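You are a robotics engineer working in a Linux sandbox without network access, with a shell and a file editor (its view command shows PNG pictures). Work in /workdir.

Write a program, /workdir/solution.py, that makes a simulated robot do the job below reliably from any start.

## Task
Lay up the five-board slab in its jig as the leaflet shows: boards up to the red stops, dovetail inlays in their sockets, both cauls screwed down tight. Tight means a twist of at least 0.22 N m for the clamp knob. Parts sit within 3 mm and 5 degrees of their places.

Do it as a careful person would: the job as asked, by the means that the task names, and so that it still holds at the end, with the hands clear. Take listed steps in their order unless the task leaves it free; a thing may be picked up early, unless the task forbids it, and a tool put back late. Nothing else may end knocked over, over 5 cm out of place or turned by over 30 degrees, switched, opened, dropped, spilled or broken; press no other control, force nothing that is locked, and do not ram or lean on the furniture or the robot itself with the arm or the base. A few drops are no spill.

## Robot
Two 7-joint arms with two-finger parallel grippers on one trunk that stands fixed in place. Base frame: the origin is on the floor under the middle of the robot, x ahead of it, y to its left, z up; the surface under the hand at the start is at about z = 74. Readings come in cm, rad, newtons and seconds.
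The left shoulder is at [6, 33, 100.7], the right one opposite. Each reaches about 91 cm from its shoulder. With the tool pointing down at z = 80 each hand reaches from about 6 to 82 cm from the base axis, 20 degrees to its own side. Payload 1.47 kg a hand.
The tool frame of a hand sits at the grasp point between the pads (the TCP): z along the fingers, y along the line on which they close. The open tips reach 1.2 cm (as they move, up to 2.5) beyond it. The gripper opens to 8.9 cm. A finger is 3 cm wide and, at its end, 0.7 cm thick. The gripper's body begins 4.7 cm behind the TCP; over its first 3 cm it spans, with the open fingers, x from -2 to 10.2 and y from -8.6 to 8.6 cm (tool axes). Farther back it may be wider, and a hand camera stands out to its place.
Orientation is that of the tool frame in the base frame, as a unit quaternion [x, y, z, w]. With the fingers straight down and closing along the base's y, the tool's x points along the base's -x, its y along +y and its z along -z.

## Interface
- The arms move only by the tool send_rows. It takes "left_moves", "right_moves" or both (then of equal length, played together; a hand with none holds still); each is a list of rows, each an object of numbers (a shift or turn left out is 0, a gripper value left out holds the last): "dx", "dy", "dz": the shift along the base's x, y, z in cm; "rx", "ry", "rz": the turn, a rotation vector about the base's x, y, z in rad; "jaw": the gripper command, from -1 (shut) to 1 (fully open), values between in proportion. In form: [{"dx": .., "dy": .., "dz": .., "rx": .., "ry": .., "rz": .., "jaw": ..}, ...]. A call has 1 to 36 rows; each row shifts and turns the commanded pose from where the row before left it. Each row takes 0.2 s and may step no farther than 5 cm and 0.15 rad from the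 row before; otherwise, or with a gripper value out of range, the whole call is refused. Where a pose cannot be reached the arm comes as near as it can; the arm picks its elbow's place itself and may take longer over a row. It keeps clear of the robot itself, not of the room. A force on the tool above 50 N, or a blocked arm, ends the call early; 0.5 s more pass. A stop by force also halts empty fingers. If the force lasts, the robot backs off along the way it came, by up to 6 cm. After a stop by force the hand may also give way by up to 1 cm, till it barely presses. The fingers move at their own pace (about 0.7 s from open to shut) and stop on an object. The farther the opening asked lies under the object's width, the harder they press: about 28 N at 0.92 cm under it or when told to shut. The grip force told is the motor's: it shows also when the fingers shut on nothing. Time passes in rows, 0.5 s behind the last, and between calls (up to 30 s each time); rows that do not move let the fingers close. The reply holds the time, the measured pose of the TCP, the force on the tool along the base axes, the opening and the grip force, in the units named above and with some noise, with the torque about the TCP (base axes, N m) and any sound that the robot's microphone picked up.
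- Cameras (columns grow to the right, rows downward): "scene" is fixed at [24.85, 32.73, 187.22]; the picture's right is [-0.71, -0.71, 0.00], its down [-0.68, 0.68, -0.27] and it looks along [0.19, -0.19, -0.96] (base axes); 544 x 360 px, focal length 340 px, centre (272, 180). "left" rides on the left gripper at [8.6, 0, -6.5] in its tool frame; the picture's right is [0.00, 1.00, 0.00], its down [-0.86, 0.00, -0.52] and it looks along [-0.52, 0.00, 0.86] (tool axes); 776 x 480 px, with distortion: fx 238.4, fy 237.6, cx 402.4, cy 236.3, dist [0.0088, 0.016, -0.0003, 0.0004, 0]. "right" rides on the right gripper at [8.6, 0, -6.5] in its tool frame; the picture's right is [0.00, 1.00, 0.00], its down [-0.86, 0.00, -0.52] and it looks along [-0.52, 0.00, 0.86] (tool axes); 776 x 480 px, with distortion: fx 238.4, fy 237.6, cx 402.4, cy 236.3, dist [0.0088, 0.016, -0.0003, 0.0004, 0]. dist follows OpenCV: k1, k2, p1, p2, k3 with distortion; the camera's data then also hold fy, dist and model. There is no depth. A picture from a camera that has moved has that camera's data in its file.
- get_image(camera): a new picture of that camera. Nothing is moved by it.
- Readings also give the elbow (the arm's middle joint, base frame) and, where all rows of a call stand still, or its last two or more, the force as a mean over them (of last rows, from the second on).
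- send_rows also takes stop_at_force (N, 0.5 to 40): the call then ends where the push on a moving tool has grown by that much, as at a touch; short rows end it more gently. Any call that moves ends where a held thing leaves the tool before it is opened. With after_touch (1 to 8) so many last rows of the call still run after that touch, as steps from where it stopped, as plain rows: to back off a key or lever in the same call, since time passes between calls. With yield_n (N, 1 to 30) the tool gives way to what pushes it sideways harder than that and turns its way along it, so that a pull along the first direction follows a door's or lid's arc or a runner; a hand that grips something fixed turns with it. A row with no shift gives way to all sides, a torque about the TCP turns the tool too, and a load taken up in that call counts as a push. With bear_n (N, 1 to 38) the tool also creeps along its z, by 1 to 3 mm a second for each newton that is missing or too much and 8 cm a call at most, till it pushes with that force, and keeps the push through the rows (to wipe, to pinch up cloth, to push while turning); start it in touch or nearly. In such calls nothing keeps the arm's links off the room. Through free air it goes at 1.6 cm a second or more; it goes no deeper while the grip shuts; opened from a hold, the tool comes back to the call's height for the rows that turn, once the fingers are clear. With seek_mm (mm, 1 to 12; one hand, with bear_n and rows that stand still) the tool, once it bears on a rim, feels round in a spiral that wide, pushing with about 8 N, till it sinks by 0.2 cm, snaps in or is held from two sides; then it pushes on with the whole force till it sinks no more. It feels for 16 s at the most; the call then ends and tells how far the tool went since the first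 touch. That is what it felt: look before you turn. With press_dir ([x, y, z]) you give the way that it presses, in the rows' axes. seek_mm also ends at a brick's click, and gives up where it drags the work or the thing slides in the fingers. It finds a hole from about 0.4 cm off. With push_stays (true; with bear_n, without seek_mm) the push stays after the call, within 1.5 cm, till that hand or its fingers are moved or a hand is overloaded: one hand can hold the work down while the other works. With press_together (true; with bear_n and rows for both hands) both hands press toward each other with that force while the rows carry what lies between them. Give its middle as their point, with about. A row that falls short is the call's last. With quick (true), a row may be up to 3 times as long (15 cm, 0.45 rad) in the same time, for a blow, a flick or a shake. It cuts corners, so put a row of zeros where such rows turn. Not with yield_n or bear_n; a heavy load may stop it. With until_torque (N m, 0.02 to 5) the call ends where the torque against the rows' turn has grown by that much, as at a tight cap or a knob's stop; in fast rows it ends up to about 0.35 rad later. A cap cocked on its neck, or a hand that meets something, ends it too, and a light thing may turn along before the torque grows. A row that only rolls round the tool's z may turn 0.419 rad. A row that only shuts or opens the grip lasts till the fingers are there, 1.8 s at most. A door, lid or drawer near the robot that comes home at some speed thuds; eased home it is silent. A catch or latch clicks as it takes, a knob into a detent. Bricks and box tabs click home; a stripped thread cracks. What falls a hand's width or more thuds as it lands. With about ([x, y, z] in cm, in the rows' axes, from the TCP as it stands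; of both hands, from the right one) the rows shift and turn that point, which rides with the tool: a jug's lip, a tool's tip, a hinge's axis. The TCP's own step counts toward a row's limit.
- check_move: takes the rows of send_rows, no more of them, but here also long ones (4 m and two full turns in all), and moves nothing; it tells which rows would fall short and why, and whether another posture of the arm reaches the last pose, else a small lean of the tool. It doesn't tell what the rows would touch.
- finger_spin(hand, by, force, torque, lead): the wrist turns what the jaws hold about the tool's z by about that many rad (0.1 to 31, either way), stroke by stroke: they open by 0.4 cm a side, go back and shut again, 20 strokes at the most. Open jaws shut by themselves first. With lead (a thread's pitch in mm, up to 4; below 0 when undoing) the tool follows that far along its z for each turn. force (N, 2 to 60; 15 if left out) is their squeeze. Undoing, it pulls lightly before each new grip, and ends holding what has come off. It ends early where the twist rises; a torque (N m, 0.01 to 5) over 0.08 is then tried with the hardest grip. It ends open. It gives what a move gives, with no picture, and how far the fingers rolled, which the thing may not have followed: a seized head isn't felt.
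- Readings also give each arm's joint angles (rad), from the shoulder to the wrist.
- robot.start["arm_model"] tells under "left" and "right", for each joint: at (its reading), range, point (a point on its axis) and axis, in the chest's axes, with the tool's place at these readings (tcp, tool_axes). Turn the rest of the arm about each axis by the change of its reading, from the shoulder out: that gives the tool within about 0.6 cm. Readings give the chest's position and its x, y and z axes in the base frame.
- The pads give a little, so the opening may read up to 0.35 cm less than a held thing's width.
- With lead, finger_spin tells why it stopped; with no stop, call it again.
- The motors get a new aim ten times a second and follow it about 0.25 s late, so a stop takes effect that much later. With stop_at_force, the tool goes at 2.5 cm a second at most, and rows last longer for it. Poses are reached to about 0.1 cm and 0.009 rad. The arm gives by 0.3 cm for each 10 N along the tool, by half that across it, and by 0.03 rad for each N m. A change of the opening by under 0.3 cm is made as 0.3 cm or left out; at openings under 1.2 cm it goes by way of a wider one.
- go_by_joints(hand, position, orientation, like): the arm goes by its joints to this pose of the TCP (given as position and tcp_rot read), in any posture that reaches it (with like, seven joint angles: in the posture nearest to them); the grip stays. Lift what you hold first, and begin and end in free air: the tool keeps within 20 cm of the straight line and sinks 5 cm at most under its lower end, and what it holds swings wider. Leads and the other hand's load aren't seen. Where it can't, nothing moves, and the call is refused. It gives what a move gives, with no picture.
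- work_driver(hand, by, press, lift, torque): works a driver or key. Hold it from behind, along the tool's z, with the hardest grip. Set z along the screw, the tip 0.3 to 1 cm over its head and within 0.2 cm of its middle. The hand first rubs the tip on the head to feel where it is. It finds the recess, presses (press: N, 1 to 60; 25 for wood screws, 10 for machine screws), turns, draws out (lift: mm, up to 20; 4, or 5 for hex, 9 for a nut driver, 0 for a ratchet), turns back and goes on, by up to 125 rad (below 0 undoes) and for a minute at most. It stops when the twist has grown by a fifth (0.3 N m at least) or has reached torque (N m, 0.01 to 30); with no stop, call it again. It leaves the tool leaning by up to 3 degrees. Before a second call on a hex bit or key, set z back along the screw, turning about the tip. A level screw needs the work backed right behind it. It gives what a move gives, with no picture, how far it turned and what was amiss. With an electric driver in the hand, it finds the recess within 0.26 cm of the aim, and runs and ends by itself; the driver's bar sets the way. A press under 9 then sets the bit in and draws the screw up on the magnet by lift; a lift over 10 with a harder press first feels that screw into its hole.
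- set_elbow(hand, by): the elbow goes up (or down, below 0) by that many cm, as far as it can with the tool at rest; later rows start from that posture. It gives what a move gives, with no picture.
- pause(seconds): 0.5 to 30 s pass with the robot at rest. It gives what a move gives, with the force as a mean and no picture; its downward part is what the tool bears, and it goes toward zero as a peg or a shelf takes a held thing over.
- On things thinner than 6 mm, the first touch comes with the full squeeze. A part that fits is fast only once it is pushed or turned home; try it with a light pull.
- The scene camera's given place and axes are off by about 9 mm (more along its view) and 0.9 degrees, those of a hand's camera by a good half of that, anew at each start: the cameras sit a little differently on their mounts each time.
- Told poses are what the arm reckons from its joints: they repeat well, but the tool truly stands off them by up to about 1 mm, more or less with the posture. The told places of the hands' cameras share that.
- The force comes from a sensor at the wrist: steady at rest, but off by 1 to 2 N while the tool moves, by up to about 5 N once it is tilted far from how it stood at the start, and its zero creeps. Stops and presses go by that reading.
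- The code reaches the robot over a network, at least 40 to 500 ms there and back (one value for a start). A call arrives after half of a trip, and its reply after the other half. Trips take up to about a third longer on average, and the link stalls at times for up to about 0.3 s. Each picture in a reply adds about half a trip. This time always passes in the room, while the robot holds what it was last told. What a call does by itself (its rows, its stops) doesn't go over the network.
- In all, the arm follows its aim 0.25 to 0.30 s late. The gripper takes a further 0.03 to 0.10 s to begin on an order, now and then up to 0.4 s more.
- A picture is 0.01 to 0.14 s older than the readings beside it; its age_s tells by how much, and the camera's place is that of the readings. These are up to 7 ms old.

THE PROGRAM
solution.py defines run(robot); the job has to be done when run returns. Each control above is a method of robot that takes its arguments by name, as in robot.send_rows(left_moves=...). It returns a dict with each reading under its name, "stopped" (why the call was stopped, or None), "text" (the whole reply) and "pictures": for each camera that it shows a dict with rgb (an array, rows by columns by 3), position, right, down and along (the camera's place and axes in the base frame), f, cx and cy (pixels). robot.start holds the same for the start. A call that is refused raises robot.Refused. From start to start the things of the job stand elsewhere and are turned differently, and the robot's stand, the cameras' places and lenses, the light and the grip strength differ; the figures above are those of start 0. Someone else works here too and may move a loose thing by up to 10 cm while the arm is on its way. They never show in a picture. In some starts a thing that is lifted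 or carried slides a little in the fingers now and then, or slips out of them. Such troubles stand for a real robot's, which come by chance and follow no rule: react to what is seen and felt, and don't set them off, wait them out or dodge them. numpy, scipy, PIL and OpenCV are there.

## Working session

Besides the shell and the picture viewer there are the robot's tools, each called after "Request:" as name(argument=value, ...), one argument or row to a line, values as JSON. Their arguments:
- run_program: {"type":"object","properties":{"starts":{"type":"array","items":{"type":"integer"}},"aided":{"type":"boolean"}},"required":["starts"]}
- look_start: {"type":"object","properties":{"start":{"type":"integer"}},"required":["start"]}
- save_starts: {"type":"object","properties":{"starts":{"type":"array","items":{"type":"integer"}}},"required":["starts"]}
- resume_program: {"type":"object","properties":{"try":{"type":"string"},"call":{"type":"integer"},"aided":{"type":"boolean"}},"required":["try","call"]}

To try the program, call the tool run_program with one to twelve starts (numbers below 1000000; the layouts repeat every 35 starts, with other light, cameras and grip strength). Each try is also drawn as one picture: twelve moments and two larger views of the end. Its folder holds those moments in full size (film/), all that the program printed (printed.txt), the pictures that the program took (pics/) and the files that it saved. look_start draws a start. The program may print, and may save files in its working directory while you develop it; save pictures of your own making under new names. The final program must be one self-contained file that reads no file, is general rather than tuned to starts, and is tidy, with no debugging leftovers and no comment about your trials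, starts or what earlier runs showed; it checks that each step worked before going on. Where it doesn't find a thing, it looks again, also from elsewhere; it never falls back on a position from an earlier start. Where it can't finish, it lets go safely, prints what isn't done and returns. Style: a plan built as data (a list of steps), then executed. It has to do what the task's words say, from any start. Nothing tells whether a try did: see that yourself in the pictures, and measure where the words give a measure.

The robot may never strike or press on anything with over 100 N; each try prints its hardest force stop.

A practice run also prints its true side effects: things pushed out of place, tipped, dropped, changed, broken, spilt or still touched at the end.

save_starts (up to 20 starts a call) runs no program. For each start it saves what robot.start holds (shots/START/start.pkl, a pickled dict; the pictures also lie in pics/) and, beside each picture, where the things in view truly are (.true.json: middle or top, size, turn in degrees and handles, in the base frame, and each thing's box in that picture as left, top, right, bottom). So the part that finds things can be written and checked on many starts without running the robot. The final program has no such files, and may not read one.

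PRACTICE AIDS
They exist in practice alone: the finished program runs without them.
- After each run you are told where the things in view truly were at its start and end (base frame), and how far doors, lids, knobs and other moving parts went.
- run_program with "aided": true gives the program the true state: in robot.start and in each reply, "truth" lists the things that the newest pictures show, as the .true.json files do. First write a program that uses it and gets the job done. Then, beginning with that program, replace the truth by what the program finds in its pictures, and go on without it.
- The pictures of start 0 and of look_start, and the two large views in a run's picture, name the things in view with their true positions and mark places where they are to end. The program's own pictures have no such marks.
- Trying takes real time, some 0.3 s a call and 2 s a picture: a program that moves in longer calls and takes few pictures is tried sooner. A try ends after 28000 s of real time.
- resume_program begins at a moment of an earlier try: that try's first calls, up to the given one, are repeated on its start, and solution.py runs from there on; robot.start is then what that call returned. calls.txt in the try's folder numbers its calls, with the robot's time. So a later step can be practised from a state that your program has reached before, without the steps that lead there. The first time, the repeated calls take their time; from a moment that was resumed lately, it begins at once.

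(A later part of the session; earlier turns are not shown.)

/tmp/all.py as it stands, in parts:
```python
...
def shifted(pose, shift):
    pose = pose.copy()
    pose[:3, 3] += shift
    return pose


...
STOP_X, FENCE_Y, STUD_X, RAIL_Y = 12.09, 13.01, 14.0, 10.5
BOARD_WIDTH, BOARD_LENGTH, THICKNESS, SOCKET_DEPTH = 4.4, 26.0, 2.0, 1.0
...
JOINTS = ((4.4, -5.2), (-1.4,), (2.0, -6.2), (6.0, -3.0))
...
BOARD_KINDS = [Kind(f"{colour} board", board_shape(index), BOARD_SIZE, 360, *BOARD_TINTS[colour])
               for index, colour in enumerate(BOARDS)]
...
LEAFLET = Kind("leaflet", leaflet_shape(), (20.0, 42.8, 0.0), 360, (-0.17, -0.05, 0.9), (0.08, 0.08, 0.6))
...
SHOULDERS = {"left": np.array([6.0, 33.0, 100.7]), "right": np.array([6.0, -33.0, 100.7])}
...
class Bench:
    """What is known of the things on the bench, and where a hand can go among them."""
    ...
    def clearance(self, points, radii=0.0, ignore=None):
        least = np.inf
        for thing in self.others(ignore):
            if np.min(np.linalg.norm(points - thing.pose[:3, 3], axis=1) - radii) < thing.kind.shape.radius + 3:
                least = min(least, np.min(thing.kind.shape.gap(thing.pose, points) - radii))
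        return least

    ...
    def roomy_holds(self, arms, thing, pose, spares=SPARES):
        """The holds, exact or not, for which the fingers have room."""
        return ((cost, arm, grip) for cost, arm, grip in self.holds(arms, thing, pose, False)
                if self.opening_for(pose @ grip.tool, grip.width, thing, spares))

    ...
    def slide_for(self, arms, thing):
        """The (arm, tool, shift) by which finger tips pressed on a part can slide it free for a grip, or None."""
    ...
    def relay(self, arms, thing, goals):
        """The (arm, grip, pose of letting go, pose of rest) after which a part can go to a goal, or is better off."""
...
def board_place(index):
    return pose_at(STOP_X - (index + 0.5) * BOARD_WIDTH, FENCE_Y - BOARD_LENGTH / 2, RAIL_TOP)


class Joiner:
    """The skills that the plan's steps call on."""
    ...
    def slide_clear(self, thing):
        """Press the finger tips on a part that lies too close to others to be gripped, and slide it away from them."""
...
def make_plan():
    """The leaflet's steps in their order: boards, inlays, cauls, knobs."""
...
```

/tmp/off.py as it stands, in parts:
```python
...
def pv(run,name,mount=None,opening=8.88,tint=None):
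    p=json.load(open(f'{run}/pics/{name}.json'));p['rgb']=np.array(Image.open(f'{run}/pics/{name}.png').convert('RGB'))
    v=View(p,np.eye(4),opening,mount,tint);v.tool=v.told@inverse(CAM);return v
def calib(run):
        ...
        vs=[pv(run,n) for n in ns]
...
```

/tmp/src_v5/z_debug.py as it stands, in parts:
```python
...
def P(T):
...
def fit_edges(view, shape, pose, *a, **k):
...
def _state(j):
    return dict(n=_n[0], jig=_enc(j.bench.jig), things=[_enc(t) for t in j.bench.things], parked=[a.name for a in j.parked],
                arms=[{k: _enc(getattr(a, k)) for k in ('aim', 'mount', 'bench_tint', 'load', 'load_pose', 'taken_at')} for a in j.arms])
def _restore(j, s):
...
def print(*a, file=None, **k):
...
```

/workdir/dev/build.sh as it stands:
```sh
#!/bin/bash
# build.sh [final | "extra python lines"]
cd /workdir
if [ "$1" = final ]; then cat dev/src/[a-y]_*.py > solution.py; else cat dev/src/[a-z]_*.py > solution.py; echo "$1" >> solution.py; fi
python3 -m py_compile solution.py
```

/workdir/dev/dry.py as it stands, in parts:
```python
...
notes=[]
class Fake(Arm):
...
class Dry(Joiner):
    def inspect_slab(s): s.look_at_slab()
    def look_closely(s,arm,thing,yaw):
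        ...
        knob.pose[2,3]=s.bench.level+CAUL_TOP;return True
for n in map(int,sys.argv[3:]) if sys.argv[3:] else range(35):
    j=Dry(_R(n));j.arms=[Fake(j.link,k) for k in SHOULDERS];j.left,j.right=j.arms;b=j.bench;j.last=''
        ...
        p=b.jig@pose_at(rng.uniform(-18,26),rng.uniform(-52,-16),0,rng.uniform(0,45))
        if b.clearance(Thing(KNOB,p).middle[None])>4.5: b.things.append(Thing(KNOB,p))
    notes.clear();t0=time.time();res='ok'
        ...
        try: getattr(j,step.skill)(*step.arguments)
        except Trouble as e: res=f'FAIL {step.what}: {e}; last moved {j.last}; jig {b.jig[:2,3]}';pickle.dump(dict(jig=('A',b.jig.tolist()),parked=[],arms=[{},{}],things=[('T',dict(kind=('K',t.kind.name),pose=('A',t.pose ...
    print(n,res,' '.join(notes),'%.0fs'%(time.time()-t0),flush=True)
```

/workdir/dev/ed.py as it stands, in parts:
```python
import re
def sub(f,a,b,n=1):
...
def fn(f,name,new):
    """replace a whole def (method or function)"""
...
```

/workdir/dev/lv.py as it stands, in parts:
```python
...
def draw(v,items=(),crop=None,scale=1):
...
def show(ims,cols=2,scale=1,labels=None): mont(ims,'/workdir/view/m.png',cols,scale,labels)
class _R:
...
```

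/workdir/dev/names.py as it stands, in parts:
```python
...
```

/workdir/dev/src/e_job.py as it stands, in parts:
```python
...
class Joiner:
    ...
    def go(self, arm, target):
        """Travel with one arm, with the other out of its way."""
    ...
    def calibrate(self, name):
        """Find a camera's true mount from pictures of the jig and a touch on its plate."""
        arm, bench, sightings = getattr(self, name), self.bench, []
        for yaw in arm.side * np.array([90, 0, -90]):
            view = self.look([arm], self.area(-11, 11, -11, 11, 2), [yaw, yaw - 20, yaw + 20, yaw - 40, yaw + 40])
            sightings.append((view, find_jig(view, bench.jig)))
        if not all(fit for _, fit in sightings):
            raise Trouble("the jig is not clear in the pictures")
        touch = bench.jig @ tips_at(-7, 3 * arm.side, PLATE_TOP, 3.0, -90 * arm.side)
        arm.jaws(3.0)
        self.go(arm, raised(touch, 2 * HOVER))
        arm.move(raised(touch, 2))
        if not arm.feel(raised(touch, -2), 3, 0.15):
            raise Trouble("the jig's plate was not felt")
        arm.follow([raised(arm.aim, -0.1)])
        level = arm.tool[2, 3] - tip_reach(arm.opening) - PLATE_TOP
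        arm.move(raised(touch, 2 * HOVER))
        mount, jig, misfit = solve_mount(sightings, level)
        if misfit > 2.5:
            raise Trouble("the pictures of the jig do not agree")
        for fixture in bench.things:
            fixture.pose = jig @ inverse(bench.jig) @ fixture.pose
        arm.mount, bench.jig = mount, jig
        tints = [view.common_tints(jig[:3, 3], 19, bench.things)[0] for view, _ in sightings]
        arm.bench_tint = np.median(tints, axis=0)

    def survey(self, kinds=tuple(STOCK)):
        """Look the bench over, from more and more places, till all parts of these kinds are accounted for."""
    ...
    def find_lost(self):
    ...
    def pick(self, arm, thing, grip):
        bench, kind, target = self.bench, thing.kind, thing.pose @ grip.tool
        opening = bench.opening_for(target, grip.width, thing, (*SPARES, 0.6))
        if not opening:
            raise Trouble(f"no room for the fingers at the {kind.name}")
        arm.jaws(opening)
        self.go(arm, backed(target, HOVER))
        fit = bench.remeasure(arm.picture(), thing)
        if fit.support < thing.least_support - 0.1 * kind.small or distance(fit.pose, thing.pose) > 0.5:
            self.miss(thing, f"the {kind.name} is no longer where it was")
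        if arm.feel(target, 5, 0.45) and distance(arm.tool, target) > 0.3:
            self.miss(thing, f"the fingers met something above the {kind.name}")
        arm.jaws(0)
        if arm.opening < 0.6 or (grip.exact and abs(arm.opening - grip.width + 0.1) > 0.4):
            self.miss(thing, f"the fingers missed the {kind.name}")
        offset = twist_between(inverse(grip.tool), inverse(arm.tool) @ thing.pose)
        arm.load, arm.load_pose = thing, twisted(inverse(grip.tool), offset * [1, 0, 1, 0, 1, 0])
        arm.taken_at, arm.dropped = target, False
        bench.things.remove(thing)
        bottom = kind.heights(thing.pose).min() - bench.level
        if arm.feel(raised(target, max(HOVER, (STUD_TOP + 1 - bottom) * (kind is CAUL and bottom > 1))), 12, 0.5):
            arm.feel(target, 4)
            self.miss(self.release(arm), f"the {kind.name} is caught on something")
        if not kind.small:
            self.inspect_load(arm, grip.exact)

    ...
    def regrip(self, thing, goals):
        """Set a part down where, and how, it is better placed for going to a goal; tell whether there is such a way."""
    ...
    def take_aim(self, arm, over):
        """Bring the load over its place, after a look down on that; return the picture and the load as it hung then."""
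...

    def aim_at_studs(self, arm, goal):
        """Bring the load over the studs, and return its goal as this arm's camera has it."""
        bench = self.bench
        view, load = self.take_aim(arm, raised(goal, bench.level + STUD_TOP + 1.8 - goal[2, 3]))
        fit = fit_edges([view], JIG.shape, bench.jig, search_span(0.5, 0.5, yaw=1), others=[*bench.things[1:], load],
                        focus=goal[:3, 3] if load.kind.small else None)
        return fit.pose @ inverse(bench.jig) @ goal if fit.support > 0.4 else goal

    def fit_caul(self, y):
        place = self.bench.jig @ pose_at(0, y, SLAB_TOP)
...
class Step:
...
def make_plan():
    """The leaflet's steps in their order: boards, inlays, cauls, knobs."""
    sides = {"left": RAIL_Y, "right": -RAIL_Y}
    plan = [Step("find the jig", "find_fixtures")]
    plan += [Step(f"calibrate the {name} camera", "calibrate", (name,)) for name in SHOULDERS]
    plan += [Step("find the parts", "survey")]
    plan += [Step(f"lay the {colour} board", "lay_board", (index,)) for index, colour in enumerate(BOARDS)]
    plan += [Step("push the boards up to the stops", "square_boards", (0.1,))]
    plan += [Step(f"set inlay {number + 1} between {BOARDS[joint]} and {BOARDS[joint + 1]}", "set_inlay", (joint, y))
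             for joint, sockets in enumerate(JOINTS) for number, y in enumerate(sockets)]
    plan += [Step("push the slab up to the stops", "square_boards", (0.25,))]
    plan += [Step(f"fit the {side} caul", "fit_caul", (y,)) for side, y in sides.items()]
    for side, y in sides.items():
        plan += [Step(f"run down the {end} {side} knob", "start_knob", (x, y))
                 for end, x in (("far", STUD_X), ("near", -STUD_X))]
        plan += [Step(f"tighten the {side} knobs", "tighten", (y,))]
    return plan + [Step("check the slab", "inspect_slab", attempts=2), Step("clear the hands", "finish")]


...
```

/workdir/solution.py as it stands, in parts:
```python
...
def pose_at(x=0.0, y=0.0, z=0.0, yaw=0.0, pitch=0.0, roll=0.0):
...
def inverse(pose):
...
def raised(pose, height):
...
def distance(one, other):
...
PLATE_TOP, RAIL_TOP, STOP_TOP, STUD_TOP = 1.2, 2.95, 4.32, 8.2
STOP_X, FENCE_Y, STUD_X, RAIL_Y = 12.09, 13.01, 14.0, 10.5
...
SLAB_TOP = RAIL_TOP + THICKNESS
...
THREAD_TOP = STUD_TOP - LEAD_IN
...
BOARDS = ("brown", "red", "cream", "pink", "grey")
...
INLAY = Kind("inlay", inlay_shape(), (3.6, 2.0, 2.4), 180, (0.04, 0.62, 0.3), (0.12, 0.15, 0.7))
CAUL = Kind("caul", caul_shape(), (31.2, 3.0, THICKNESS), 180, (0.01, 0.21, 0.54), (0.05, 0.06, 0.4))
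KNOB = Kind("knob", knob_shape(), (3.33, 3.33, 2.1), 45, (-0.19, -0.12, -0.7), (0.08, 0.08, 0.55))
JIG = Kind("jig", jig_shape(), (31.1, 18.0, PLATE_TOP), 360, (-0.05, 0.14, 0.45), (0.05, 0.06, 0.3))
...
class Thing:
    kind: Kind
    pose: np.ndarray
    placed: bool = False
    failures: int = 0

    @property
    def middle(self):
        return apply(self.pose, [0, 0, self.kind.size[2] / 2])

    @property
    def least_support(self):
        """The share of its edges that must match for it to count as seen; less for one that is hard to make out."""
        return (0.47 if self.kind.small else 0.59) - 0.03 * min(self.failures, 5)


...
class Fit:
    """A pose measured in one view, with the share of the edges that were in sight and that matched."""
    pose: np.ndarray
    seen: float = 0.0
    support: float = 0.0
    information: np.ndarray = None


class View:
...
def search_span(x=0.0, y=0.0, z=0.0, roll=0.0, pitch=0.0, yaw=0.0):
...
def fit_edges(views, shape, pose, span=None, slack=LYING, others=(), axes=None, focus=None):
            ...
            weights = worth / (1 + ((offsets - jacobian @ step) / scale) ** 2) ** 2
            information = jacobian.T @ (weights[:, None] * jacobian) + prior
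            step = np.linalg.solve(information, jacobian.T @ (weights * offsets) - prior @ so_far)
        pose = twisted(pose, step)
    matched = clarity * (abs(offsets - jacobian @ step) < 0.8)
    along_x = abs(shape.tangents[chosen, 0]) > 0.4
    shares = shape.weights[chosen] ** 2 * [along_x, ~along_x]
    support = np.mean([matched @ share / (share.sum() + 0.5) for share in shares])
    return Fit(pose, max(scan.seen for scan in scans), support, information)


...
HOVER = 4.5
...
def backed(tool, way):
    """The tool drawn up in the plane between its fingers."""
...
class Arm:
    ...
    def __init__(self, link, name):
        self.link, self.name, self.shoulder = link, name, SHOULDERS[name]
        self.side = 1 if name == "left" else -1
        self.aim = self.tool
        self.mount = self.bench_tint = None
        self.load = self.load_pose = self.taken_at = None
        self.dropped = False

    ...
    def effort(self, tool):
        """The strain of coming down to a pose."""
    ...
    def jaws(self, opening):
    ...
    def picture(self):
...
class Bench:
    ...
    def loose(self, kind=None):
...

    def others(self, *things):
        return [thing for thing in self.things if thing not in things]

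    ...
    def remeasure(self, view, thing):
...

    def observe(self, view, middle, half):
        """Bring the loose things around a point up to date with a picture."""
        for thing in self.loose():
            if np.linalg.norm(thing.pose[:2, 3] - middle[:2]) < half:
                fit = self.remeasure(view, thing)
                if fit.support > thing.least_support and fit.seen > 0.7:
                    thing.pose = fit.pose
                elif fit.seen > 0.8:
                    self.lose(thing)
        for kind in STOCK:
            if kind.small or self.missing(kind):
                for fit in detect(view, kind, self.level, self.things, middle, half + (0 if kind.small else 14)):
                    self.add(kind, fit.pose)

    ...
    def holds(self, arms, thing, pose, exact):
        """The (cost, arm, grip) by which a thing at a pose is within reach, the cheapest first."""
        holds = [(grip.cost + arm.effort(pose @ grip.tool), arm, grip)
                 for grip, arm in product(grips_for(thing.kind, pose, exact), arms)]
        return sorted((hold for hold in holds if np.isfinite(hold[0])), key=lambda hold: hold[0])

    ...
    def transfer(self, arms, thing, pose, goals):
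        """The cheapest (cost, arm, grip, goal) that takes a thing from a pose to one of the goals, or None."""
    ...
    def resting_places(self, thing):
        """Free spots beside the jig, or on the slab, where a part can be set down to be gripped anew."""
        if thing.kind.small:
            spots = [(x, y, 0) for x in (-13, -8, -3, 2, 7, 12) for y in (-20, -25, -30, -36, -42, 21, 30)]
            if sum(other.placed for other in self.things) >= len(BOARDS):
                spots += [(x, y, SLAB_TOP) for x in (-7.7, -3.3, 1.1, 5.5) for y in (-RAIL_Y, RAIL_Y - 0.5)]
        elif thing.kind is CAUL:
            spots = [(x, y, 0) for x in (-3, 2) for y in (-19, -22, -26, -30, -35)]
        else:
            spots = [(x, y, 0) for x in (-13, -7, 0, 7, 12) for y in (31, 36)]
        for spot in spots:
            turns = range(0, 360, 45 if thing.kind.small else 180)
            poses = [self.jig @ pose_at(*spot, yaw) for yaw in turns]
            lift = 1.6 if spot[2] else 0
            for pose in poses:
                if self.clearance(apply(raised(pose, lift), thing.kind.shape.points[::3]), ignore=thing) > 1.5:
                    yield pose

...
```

```bash
cd /workdir && rm -rf /tmp/src_v6 && cp -r dev/src /tmp/src_v6 && cat > /tmp/e2.py <<'E'
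exec(open('/workdir/dev/ed.py').read())
sub('a','''    failures: int = 0

    @property
    def middle''','''    failures: int = 0
    grips_tried: tuple = ()

    @property
    def middle''')
sub('b','''    information: np.ndarray = None
''','''    information: np.ndarray = None
    ends_hidden: bool = False
''')
sub('b','''    return Fit(pose, max(scan.seen for scan in scans), support, information)
''','''    return Fit(pose, max(scan.seen for scan in scans), support, information, shares.sum(axis=1).min() < 2)
''')
sub('c','''        self.mount = self.bench_tint = None
''','''        self.mount = self.bench_tint = self.jig = None
''')
sub('e','''        arm.mount, bench.jig = mount, jig
''','''        arm.mount, arm.jig, bench.jig = mount, jig, jig
''')
sub('e','''        """Find a camera's true mount from pictures of the jig and a touch on its plate."""
''','''        """Find a camera's true mount, and the jig as that arm reckons it, from pictures and a touch on the plate."""
''')
fn('e','aim_at_studs','''    def aim_at_studs(self, arm, goal):
        """Bring the load over the studs, and return its goal as this arm has it; the load may hide most of the jig."""
        bench = self.bench
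        view, load = self.take_aim(arm, raised(goal, bench.level + STUD_TOP + 1.8 - goal[2, 3]))
        fit = fit_edges([view], JIG.shape, arm.jig, search_span(0.3, 0.3, yaw=0.5), others=[*bench.things[1:], load],
                        focus=goal[:3, 3] if load.kind.small else None)
        jig = fit.pose if fit.support > 0.4 and fit.seen > 0.06 else arm.jig
        return jig @ inverse(bench.jig) @ goal
''')
sub('d','''    def observe(self, view, middle, half):''','''    def confirms(self, view, thing):
        """Whether a picture from just above a thing, which may not show its ends, has it where it was."""
        fit, least = self.remeasure(view, thing), thing.least_support - 0.1
        if fit.ends_hidden:
            return fit.support > least / 2
        return fit.support > least and distance(fit.pose, thing.pose) < 0.5

    def observe(self, view, middle, half):''')
sub('e','''        arm.jaws(opening)
        self.go(arm, backed(target, HOVER))
        fit = bench.remeasure(arm.picture(), thing)
        if fit.support < thing.least_support - 0.1 * kind.small or distance(fit.pose, thing.pose) > 0.5:
''','''        thing.grips_tried += (grip,)
        arm.jaws(opening)
        self.go(arm, backed(target, HOVER))
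        if thing.failures < 3 and not bench.confirms(arm.picture(), thing):  # one hard to make out is left to the feel
''')
sub('d','''        """The (cost, arm, grip) by which a thing at a pose is within reach, the cheapest first."""
        holds = [(grip.cost + arm.effort(pose @ grip.tool), arm, grip)
''','''        """The (cost, arm, grip) that reach a thing at a pose, the cheapest first; a grip tried twice costs more."""
        holds = [(grip.cost + thing.grips_tried.count(grip) // 2 * 3 + arm.effort(pose @ grip.tool), arm, grip)
''')
sub('d','''            if sum(other.placed for other in self.things) >= len(BOARDS):''','''            if thing.kind is INLAY and sum(other.placed for other in self.things) >= len(BOARDS):''')
sub('d','''    def others(self, *things):''','''    def when_clamped(self):
        """The bench as it will be with the cauls on the slab and a knob on every stud."""
        later, rails = copy(self), (-RAIL_Y, RAIL_Y)
        later.things = self.others(*self.loose(CAUL))
        later.things += [Thing(CAUL, self.jig @ pose_at(0, y, SLAB_TOP)) for y in rails]
        later.things += [Thing(KNOB, self.jig @ pose_at(x, y, THREAD_TOP)) for x in (-STUD_X, STUD_X) for y in rails]
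        return later

    def others(self, *things):''')
sub('e','''    def aim_at_studs(self, arm, goal):''','''    def free_knobs(self):
        """Move into the open each knob that could not be taken straight from where it lies once the clamps are on."""
        bench = self.bench
        goals = [bench.jig @ pose_at(0, 0, STUD_TOP + HOVER, turn) for turn in range(0, 360, 45)]
        self.survey([KNOB])
        for _ in range(3):
            for knob in bench.loose(KNOB):
                if knob in bench.things and not bench.when_clamped().transfer(self.arms, knob, knob.pose, goals):
                    self.regrip(knob, goals)
            self.find_lost()

    def aim_at_studs(self, arm, goal):''')
sub('e','''    plan += [Step(f"fit the {side} caul"''','''    plan += [Step("move the knobs into the open", "free_knobs")]
    plan += [Step(f"fit the {side} caul"''')
E
python3 /tmp/e2.py; sed -i "s/('aim', 'mount', 'bench_tint',/('aim', 'mount', 'jig', 'bench_tint',/" dev/src/z_debug.py; grep -n "def _enc" -A7 dev/src/z_debug.py | cut -c1-200; dev/build.sh final; python3 dev/names.py; sed -n '/def aim_at_studs/,/def fit_caul/p' dev/src/e_job.py | tail -5; cp /tmp/solution_final_v6.py solution.py
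```

```text
65:def _enc(v):
66-    if isinstance(v, Thing): return ('T', {k: _enc(x) for k, x in vars(v).items()})
67-    if isinstance(v, Kind): return ('K', v.name)
68-    if isinstance(v, np.ndarray): return ('A', v.tolist())
69-    return ('V', v)
70-def _dec(v):
71-    t, x = v
72-    return Thing(**{k: _dec(y) for k, y in x.items()}) if t == 'T' else _K[x] if t == 'K' else np.array(x) if t == 'A' else x
undefined set()
unused []
attrs? set()
1951 lines, longest 120
                        focus=goal[:3, 3] if load.kind.small else None)
        jig = fit.pose if fit.support > 0.4 and fit.seen > 0.06 else arm.jig
        return jig @ inverse(bench.jig) @ goal

    def fit_caul(self, y):
```

```bash
cd /workdir; sed -i "s/for k, x in vars(v).items()})/for k, x in vars(v).items() if k != 'grips_tried'})/" dev/src/z_debug.py; python3 - <<'E'
p='/workdir/dev/dry.py';s=open(p).read()
if 'NEAR' not in s:
    s=s.replace("        if b.clearance(Thing(KNOB,p).middle[None])>4.5:","        if os.environ.get('NEAR'): p=b.jig@pose_at(rng.uniform(-20,23),rng.uniform(-22,16),0,rng.uniform(0,45))\n        if b.clearance(Thing(KNOB,p).middle[None])>(2.2 if os.environ.get('NEAR') else 4.5):")
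    s=s.replace("    def inspect_slab(s)","    def free_knobs(s): notes.append('[');Joiner.free_knobs(s);notes.append(']')\n    def inspect_slab(s)")
    s=s.replace("last moved {j.last}; jig","last moved {j.last}; knobs {[P(inverse(b.jig)@k.pose) for k in b.loose(KNOB)]} leaflet {P(inverse(b.jig)@b.things[1].pose)} jig")
    open(p,'w').write(s)
E
nproc; cat > /tmp/off6.py <<'E'
SKIP=1
exec(open('/workdir/dev/off.py').read())
run='runs/025_start132';M,jig,names=calib(run)
b=Bench();b.jig=jig;b.things=[Thing(JIG,jig),Thing(CAUL,pose_at(60.8,-2.5,74,2))]
for n in '556_left 580_left 732_right 754_right 775_right'.split():
    k=int(n[:3]);v=pv(run,n,M[n.split('_')[1]],5.0)
    t=pose_at(76.2,-12.0,74,-1) if k<700 else pose_at(76.3,-12.4,74,0)
    print(n,b.remeasure(v,Thing(CAUL,t)).ends_hidden,[bool(b.confirms(v,Thing(CAUL,shifted(t,d)))) for d in ([0,0,0],[3,0,0],[-3,0,0],[0,1.5,0],[0,-2,0],[0,5,0])])
E
export OMP_NUM_THREADS=1; python3 /tmp/off6.py; (timeout 500 python3 dev/dry.py 1 0 $(seq 0 11) > /tmp/d1.txt 2>&1 & timeout 500 python3 dev/dry.py 1 0 $(seq 12 23) > /tmp/d2.txt 2>&1 & timeout 500 python3 dev/dry.py 1 0 $(seq 24 34) > /tmp/d3.txt 2>&1 & wait); cat /tmp/d[123].txt | cut -c1-260
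```

```text
2
left (60.35 15.01 74.00|0.3 0.0 0.0) (0.46 0.27 0.30|-0.1 -0.1 0.3) 0.33
right (60.41 15.05 74.00|-0.0 0.0 0.0) (-0.11 0.18 -0.74|0.5 0.5 -0.2) 0.25
556_left False [False, False, True, False, False, False]
580_left False [False, False, True, False, False, False]
732_right True [True, True, False, False, False, False]
754_right True [True, False, False, False, False, False]
775_right True [True, True, False, False, False, False]
0 ok [ ] 11s
1 ok ri [ ] slide 19s
2 ok drag ri [ rk ] rk k16/135 k16/135 18s
3 ok ri ri [ ] k16/135 k24/90 14s
4 ok ri [ ] 15s
5 ok ri ri ri [ ] slide 22s
6 ok ri [ ] 14s
7 ok [ ] 10s
8 ok ri ri [ ] k16/135 13s
9 ok rp ri ri ri ri [ ] k24/45 22s
10 ok [ ] 12s
11 ok ri ri [ ] slide 16s
12 ok drag ri ri [ ] rk k24/45 18s
13 ok rp ri ri ri ri ri [ ] k30/90 20s
14 ok ri ri [ ] k16/135 14s
15 ok ri ri [ rk ] slide 19s
16 ok slide ri [ ] 15s
17 ok drag rp ri [ ] rk k16/135 k24/90 16s
18 ok rp ri ri ri [ ] rk k24/45 19s
19 ok ri ri ri [ ] slide 19s
20 ok ri ri ri ri [ ] k24/90 17s
21 ok ri [ ] slide 15s
22 ok ri [ ] slide 13s
23 ok rp ri [ ] rk k16/135 k24/90 10s
24 ok ri ri [ ] k24/90 k16/135 15s
25 ok narrow ri ri [ ] 15s
26 ok [ ] 12s
27 ok ri ri ri ri [ ] slide k30/90 22s
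28 ok ri [ ] rk k16/135 14s
29 ok rp ri ri ri ri ri [ rk ] k30/90 21s
30 ok rp ri ri [ ] rk k16/135 k24/90 15s
31 ok ri ri ri [ ] 17s
32 ok rr [ ] 13s
33 ok ri ri [ ] 16s
34 ok drag rp ri ri ri ri ri [ rk ] slide k30/90 25s
```

```bash
cd /workdir && cat > /tmp/off6.py <<'E'
SKIP=1
exec(open('/workdir/dev/off.py').read())
run='runs/025_start132';M,jig,names=calib(run)
b=Bench();b.jig=jig;b.things=[Thing(JIG,jig),Thing(CAUL,pose_at(60.8,-2.5,74,2))];ims=[]
for n in '556_left 754_right'.split():
    k=int(n[:3]);v=pv(run,n,M[n.split('_')[1]],5.0)
    t=pose_at(76.2,-12.0,74,-1) if k<700 else pose_at(76.3,-12.4,74,0)
    for d in ([0,0,0],[.1,0,0],[-.1,0,0],[3,0,0],[-3,0,0],[0,1.5,0]):
        f=b.remeasure(v,Thing(CAUL,shifted(t,d)));print(n,d,'%.2f %.2f'%(f.support,f.seen),f.ends_hidden,P(f.pose))
        if d[0] in(0,.1) and d[1]==0: ims.append(draw(v,[(CAUL.shape,f.pose)],(300,0,500,420),2))
show(ims,4)
E
OMP_NUM_THREADS=1 python3 /tmp/off6.py; sed -n '/^class EdgeScan/,/^def search_span/p' dev/src/b_vision.py
```

```text
left (60.35 15.01 74.00|0.3 0.0 0.0) (0.46 0.27 0.30|-0.1 -0.1 0.3) 0.33
right (60.41 15.05 74.00|-0.0 0.0 0.0) (-0.11 0.18 -0.74|0.5 0.5 -0.2) 0.25
556_left [0, 0, 0] 0.79 0.86 False (75.68 -12.00 73.98|-0.8 0.0 0.0)
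556_left [0.1, 0, 0] 0.57 0.87 False (76.22 -12.01 73.98|-0.8 -0.0 0.0)
556_left [-0.1, 0, 0] 0.81 0.86 False (75.68 -12.00 73.98|-0.8 0.0 0.0)
556_left [3, 0, 0] 0.44 1.00 False (79.48 -12.06 73.99|-0.8 -0.0 0.0)
556_left [-3, 0, 0] 0.59 0.78 False (73.63 -11.97 73.98|-0.8 -0.0 0.0)
556_left [0, 1.5, 0] 0.25 0.86 False (75.84 -10.99 73.99|-1.1 0.0 0.0)
754_right [0, 0, 0] 0.49 0.53 True (75.65 -12.37 74.00|0.1 0.0 0.0)
754_right [0.1, 0, 0] 0.49 0.53 True (75.75 -12.37 74.00|0.1 0.0 0.0)
754_right [-0.1, 0, 0] 0.49 0.53 True (75.55 -12.37 74.00|0.1 0.0 -0.0)
754_right [3, 0, 0] 0.48 0.63 False (79.14 -12.36 74.00|0.1 0.0 -0.0)
754_right [-3, 0, 0] 0.49 0.70 False (73.27 -12.37 74.00|0.1 0.0 0.0)
754_right [0, 1.5, 0] 0.06 0.52 True (75.90 -10.59 74.00|1.1 0.0 0.0)
class EdgeScan:
    """The picture's contrast along short lines across each visible edge point of a shape."""

    def __init__(self, view, shape, pose, others, span):
        points = apply(pose, shape.points)
        facing = ~shape.hides(pose, points, view.eye, -0.02)
        self.chosen = np.flatnonzero(facing)[view.sees(points[facing], others)]
        self.weights = shape.weights[self.chosen]
        self.seen = self.weights.sum() / max(shape.weights[facing].sum(), 1)
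        if len(self.chosen) < 8:
            self.seen = 0.0
            return
        self.points = points = points[self.chosen]
        pixels = view.project(points)
        slopes = np.stack([view.project(points + 0.01 * axis) - pixels for axis in np.eye(3)], axis=2) / 0.01
        along = np.einsum("nij,nj->ni", slopes, shape.tangents[self.chosen] @ pose[:3, :3].T)
        along /= np.linalg.norm(along, axis=1, keepdims=True) + 1e-9
        across = np.c_[-along[:, 1], along[:, 0]]
        pull = np.einsum("ni,nij->nj", across, slopes)
        self.jacobian = np.c_[pull, np.cross(points - pose[:3, 3], pull)]
        reach = int(min(60, 3 + (abs(self.jacobian @ span.T)).sum(axis=1).max()))
        offsets = np.arange(-2 * reach - 2, 2 * reach + 3) / 2
        lines = pixels[:, None] + offsets[:, None] * across[:, None]
        rgb = np.mean([view.colours(lines + k * along[:, None]) for k in (-1.2, 0, 1.2)], axis=0)
        self.offsets = offsets[2:-2]
        self.contrast = np.linalg.norm(rgb[:, 4:] + rgb[:, 3:-1] - rgb[:, 1:-3] - rgb[:, :-4], axis=2) / 3
        self.strength = self.contrast ** 2 / (self.contrast ** 2 + (3 + 0.05 * rgb[:, 2:-2].mean(axis=2)) ** 2)

    def votes(self, twists, coarseness):
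        """How much contrast each twist lays the edges on; they may be off by that share of the whole range."""
        crest = self.contrast / (cv2.dilate(self.contrast, np.ones((1, 5))) + 1e-6)
        width = 1 + 2 * int(coarseness * np.median(np.ptp(self.jacobian @ twists.T, axis=1)) / 3)
        worth = cv2.blur(cv2.dilate(self.strength * crest, np.ones((1, width))), (width, 1))
        columns = np.rint(2 * (self.jacobian @ twists.T - self.offsets[0])).astype(int)
        return self.weights @ np.take_along_axis(worth, np.clip(columns, 0, len(self.offsets) - 1), axis=1)

    def nearest_edges(self):
        """For each line, how far off the nearest good edge lies (pixels) and how clear it is."""
        before, here, after = self.contrast[:, :-2], self.contrast[:, 1:-1], self.contrast[:, 2:]
        peaks = (here >= before) & (here > after)
        best = np.argmax(peaks * np.sqrt(here) * np.exp(-0.5 * (self.offsets[1:-1] / 1.5) ** 2), axis=1)
        at = np.arange(len(best)), best
        fine = 0.25 * (before[at] - after[at]) / np.minimum(before[at] - 2 * here[at] + after[at], -1e-6)
        return self.offsets[best + 1] + np.clip(fine, -0.25, 0.25), peaks[at] * self.strength[:, 1:-1][at]


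def search_span(x=0.0, y=0.0, z=0.0, roll=0.0, pitch=0.0, yaw=0.0):
```

View /workdir/view/m.png

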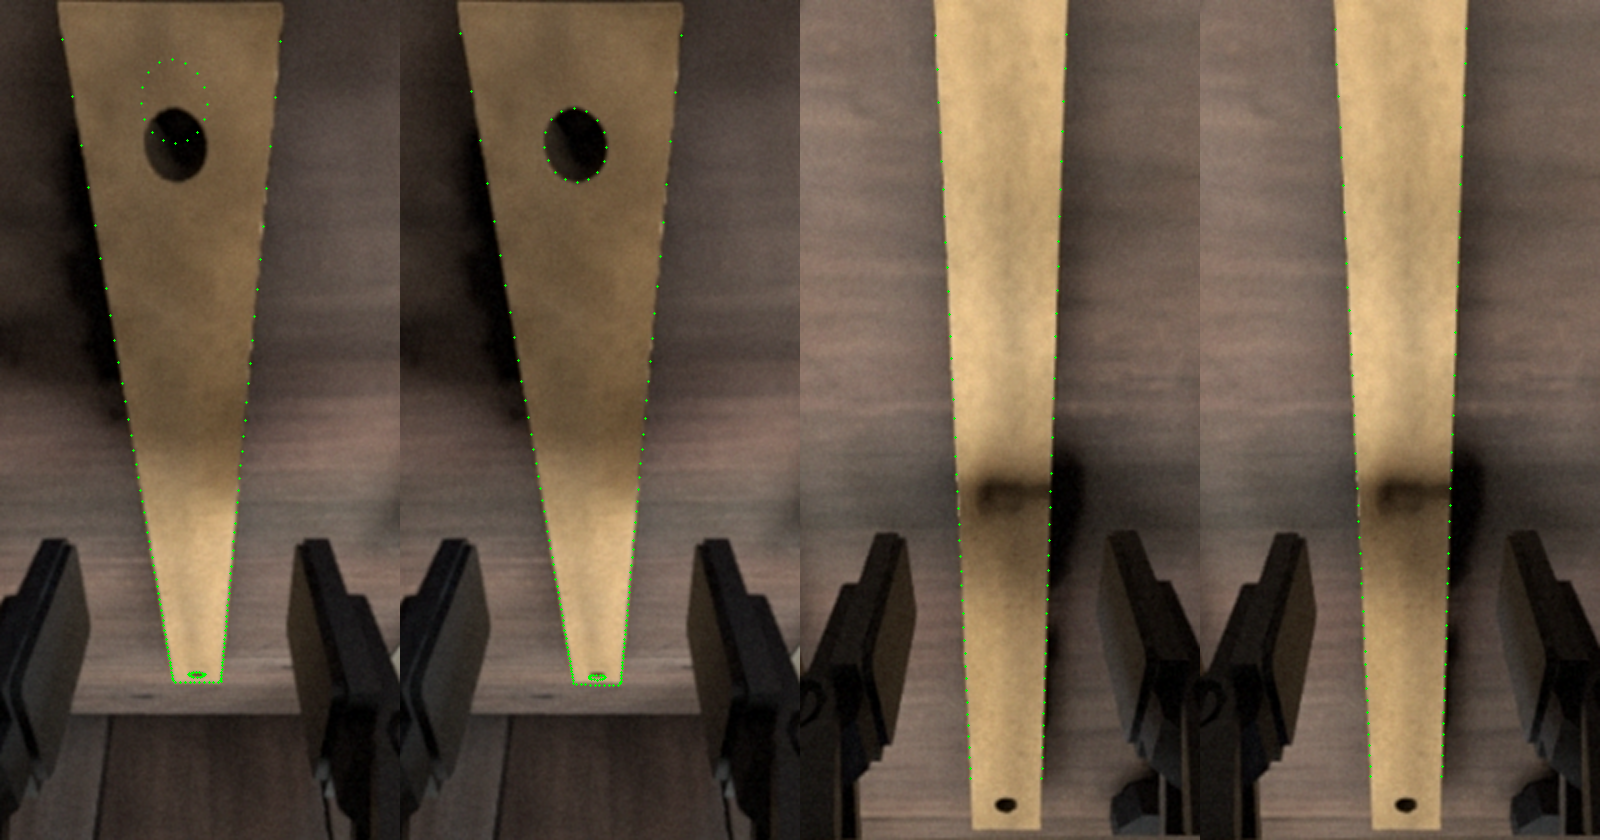

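```bash
cd /workdir; cat > /tmp/e3.py <<'E'
exec(open('/workdir/dev/ed.py').read())
sub('b','''    ends_hidden: bool = False
''','')
sub('b',''', support, information, shares.sum(axis=1).min() < 2)''',''', support, information)''')
fn('d','confirms','''    def confirms(self, view, thing):
        """Whether a picture from just above a thing has it where it was; of a caul it shows only the sides well."""
        fit = self.remeasure(view, thing)
        if thing.kind is CAUL:
            return fit.support > 0.36 and np.linalg.norm((inverse(thing.pose) @ fit.pose)[1:3, 3]) < 0.4
        return fit.support > thing.least_support - 0.1 * thing.kind.small and distance(fit.pose, thing.pose) < 0.5
''')
E
python3 /tmp/e3.py; dev/build.sh final; python3 dev/names.py; cp /tmp/solution_final_v6.py solution.py; export OMP_NUM_THREADS=1 NEAR=1; (timeout 560 python3 dev/dry.py 2 0 $(seq 0 17) > /tmp/d1.txt 2>&1 & timeout 560 python3 dev/dry.py 3 0 $(seq 18 34) > /tmp/d2.txt 2>&1 &  wait); cat /tmp/d[12].txt | cut -c1-330
```

```text
undefined set()
unused []
attrs? set()
1950 lines, longest 120
0 ok [ rk ] 10s
1 ok ri [ ] slide 14s
2 ok drag ri [ rk ] k16/135 k16/135 11s
3 ok ri ri [ rk ] k16/135 k24/90 12s
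4 ok ri [ ] slide 12s
5 ok ri ri ri [ ] slide 15s
6 ok ri [ ] 11s
7 ok [ ] 8s
8 ok ri ri [ ] k16/135 9s
9 ok rp ri ri ri ri [ rk ] k24/45 19s
10 ok [ ] 8s
11 ok ri ri [ ] slide 12s
12 ok drag ri ri [ rk ] k24/45 13s
13 ok rp ri ri ri ri ri [ rk ] k30/90 16s
14 ok ri ri [ rk rk ] k16/135 13s
15 ok ri [ rk ] slide 11s
16 ok drag ri ri [ rk ] 14s
17 ok drag rp ri [ rk ] k16/135 k24/90 11s
18 ok rp ri ri ri [ rk ] k24/45 14s
19 ok ri ri ri [ ] slide 13s
20 ok ri ri ri ri [ rk ] k30/90 13s
21 ok ri [ ] slide 11s
22 ok ri ri [ rk ] slide 14s
23 ok rp ri [ rk rk ] k16/135 k24/90 13s
24 ok ri ri [ rk ] k24/90 k16/135 12s
25 ok narrow ri ri [ rk ] 13s
26 ok [ ] 8s
27 ok ri ri ri ri [ ] slide k24/90 16s
28 ok ri [ ] k16/135 9s
29 ok rp ri ri ri ri ri [ rk rk ] k30/90 16s
30 FAIL run down the near right knob: no way to grip the knob; last moved ; knobs [] leaflet (27.51 3.79 0.00|-0.6 0.0 0.0) jig [60.55  4.91] rp ri ri [ rk ] k16/135 k24/90 26s
31 ok ri ri ri [ ] 12s
32 ok rr [ ] 9s
33 ok ri ri [ ] 11s
34 ok drag rp ri ri ri ri ri [ rk rk rk ] slide k30/90 20s
```

```bash
cd /workdir && cat > /tmp/kmap.py <<'E'
import sys;sys.argv=['x','0','0']
src=open('/workdir/dev/dry.py').read();exec(src[:src.index('for n in map(int')])
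def setup(g,kx,ky,yaw):
    j=Dry(_R(0));j.arms=[Fake(j.link,k) for k in SHOULDERS];j.left,j.right=j.arms;b=j.bench;j.last=''
    b.jig=pose_at(g[0]+.5,g[1],74.03);b.things=[Thing(JIG,b.jig),Thing(LEAFLET,b.jig@pose_at(26,0))]
    b.things+=[Thing(k,b.jig@board_place(i),True) for i,k in enumerate(BOARD_KINDS)]
    b.things+=[Thing(INLAY,b.jig@pose_at(STOP_X-(i+1)*BOARD_WIDTH,y,SLAB_TOP-1),True) for i,s in enumerate(JOINTS) for y in s]
    k=Thing(KNOB,b.jig@pose_at(kx,ky,0,yaw));b.things.append(k);return j,b,k
for g in ((55,5),(60,5),(60,15)):
    print(g)
    for kx in (17.4,19,21):
        row=''
        for ky in (-14,-12,-10.5,-9,-6,-3,0,3,6,9,10.5,12,14):
            c=''
            for yaw in (0,22):
                j,b,k=setup(g,kx,ky,yaw);goals=[b.jig@pose_at(0,0,STUD_TOP+HOVER,t) for t in range(0,360,45)]
                c+='.' if b.when_clamped().transfer(j.arms,k,k.pose,goals) else 'r' if b.relay(j.arms,k,goals) else 's' if b.slide_for(j.arms,k) else 'X'
            row+=c+' '
        print('  ',kx,row,flush=True)
E
OMP_NUM_THREADS=1 timeout 570 python3 /tmp/kmap.py
```

```text
(55, 5)
   17.4 rr rr ss rr rr rr .r rr rr rr rr rr rr 
   19 .r rr rr rr rr .. .. .. rr .. .. .. .. 
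   21 r. rr rr rr rr .. .. .. .. rr rr .r .. 
(60, 5)
   17.4 rs ss ss ss rr rr .r rr rr rr ss rr rr 
   19 rr rr rr rr rr r. .. rr rr rr rr rr rr 
   21 rr rr rr rr rr rr rr .. rr rr rr rr rr 
(60, 15)
   17.4 rr ss ss ss rr rr .r rr rr rr ss rr rr 
   19 rr ss rr rs rr .. .. .. rr rr rr rr rr 
   21 rr rr rr rr rr .. .. .. rr rr rr rr rr 
```

```bash
cd /workdir && cat > /tmp/e4.py <<'E'
exec(open('/workdir/dev/ed.py').read())
fn('e','free_knobs','''    def free_knobs(self):
        """Move into the open each knob that could not be taken straight from where it lies once the clamps are on."""
        bench = self.bench
        goals = [bench.jig @ pose_at(0, 0, STUD_TOP + HOVER, turn) for turn in range(0, 360, 45)]
        self.survey([KNOB])
        for _ in range(4):
            for knob in bench.loose(KNOB):
                later = bench.when_clamped()
                if knob not in bench.things or later.transfer(self.arms, knob, knob.pose, goals):
                    continue
                if not self.regrip(knob, goals) and not any(later.roomy_holds(self.arms, knob, knob.pose)):
                    self.slide_clear(knob)
                self.find_lost()
''')
E
python3 /tmp/e4.py; cat > /tmp/kmap2.py <<'E'
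src=open('/tmp/kmap.py').read();exec(src[:src.index('for g in ((55')])
for g,kx,ky in (((55,5),17.4,-10.5),((60,5),17.4,-12),((60,5),17.4,10.5),((60,15),17.4,-9),((60,15),19,-12),((55,0),17.4,10.5),((40,15),17.4,-10.5),((50,0),14,-16.5),((60,0),-17.4,10.5),((60,10),14,16.5)):
    j,b,k=setup(g,kx,ky,5);notes.clear()
    b.things+=[Thing(CAUL,b.jig@pose_at(0,-19.5)),Thing(CAUL,b.jig@pose_at(7,-28.8))]+[Thing(KNOB,b.jig@pose_at(*p)) for p in ((0,-40),(6,-38),(-15,-54))]
    res='ok'
    for step in make_plan()[18:]:
        try: getattr(j,step.skill)(*step.arguments)
        except Trouble as e: res=f'FAIL {step.what}: {e}';break
    print(g,kx,ky,res,' '.join(notes),flush=True)
E
OMP_NUM_THREADS=1 timeout 570 python3 /tmp/kmap2.py
```

```text
(55, 5) 17.4 -10.5 ok [ slide rk ]
(60, 5) 17.4 -12 ok [ slide ] rk k16/135 k24/90
(60, 5) 17.4 10.5 ok [ slide rk ] k16/135 k24/90
(60, 15) 17.4 -9 ok [ slide rk ] k30/90
(60, 15) 19 -12 ok [ slide ] k30/90
(55, 0) 17.4 10.5 ok [ narrow rk narrow ]
(40, 15) 17.4 -10.5 ok [ rk ] k16/135
(50, 0) 14 -16.5 ok [ ]
(60, 0) -17.4 10.5 ok [ rk ] k16/135 k16/135
(60, 10) 14 16.5 ok [ rk ] k24/45
```

```bash
cd /workdir; dev/build.sh final; python3 dev/names.py; cp solution.py /tmp/solution_final_v7.py; rm -rf /tmp/src_v7; cp -r dev/src /tmp/src_v7; dev/build.sh ""; grep -n "^RESUME\|^UNTIL\|^CHAOS\|^ATTEMPTS\|^EXPERIMENT\|^LOST" solution.py
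```

```text
undefined set()
unused []
attrs? set()
1953 lines, longest 120
2032:CHAOS = {}
2043:RESUME = None
2044:LOST = []
2045:EXPERIMENT = None
2046:UNTIL = None
2047:ATTEMPTS = CONTINUE = None
```

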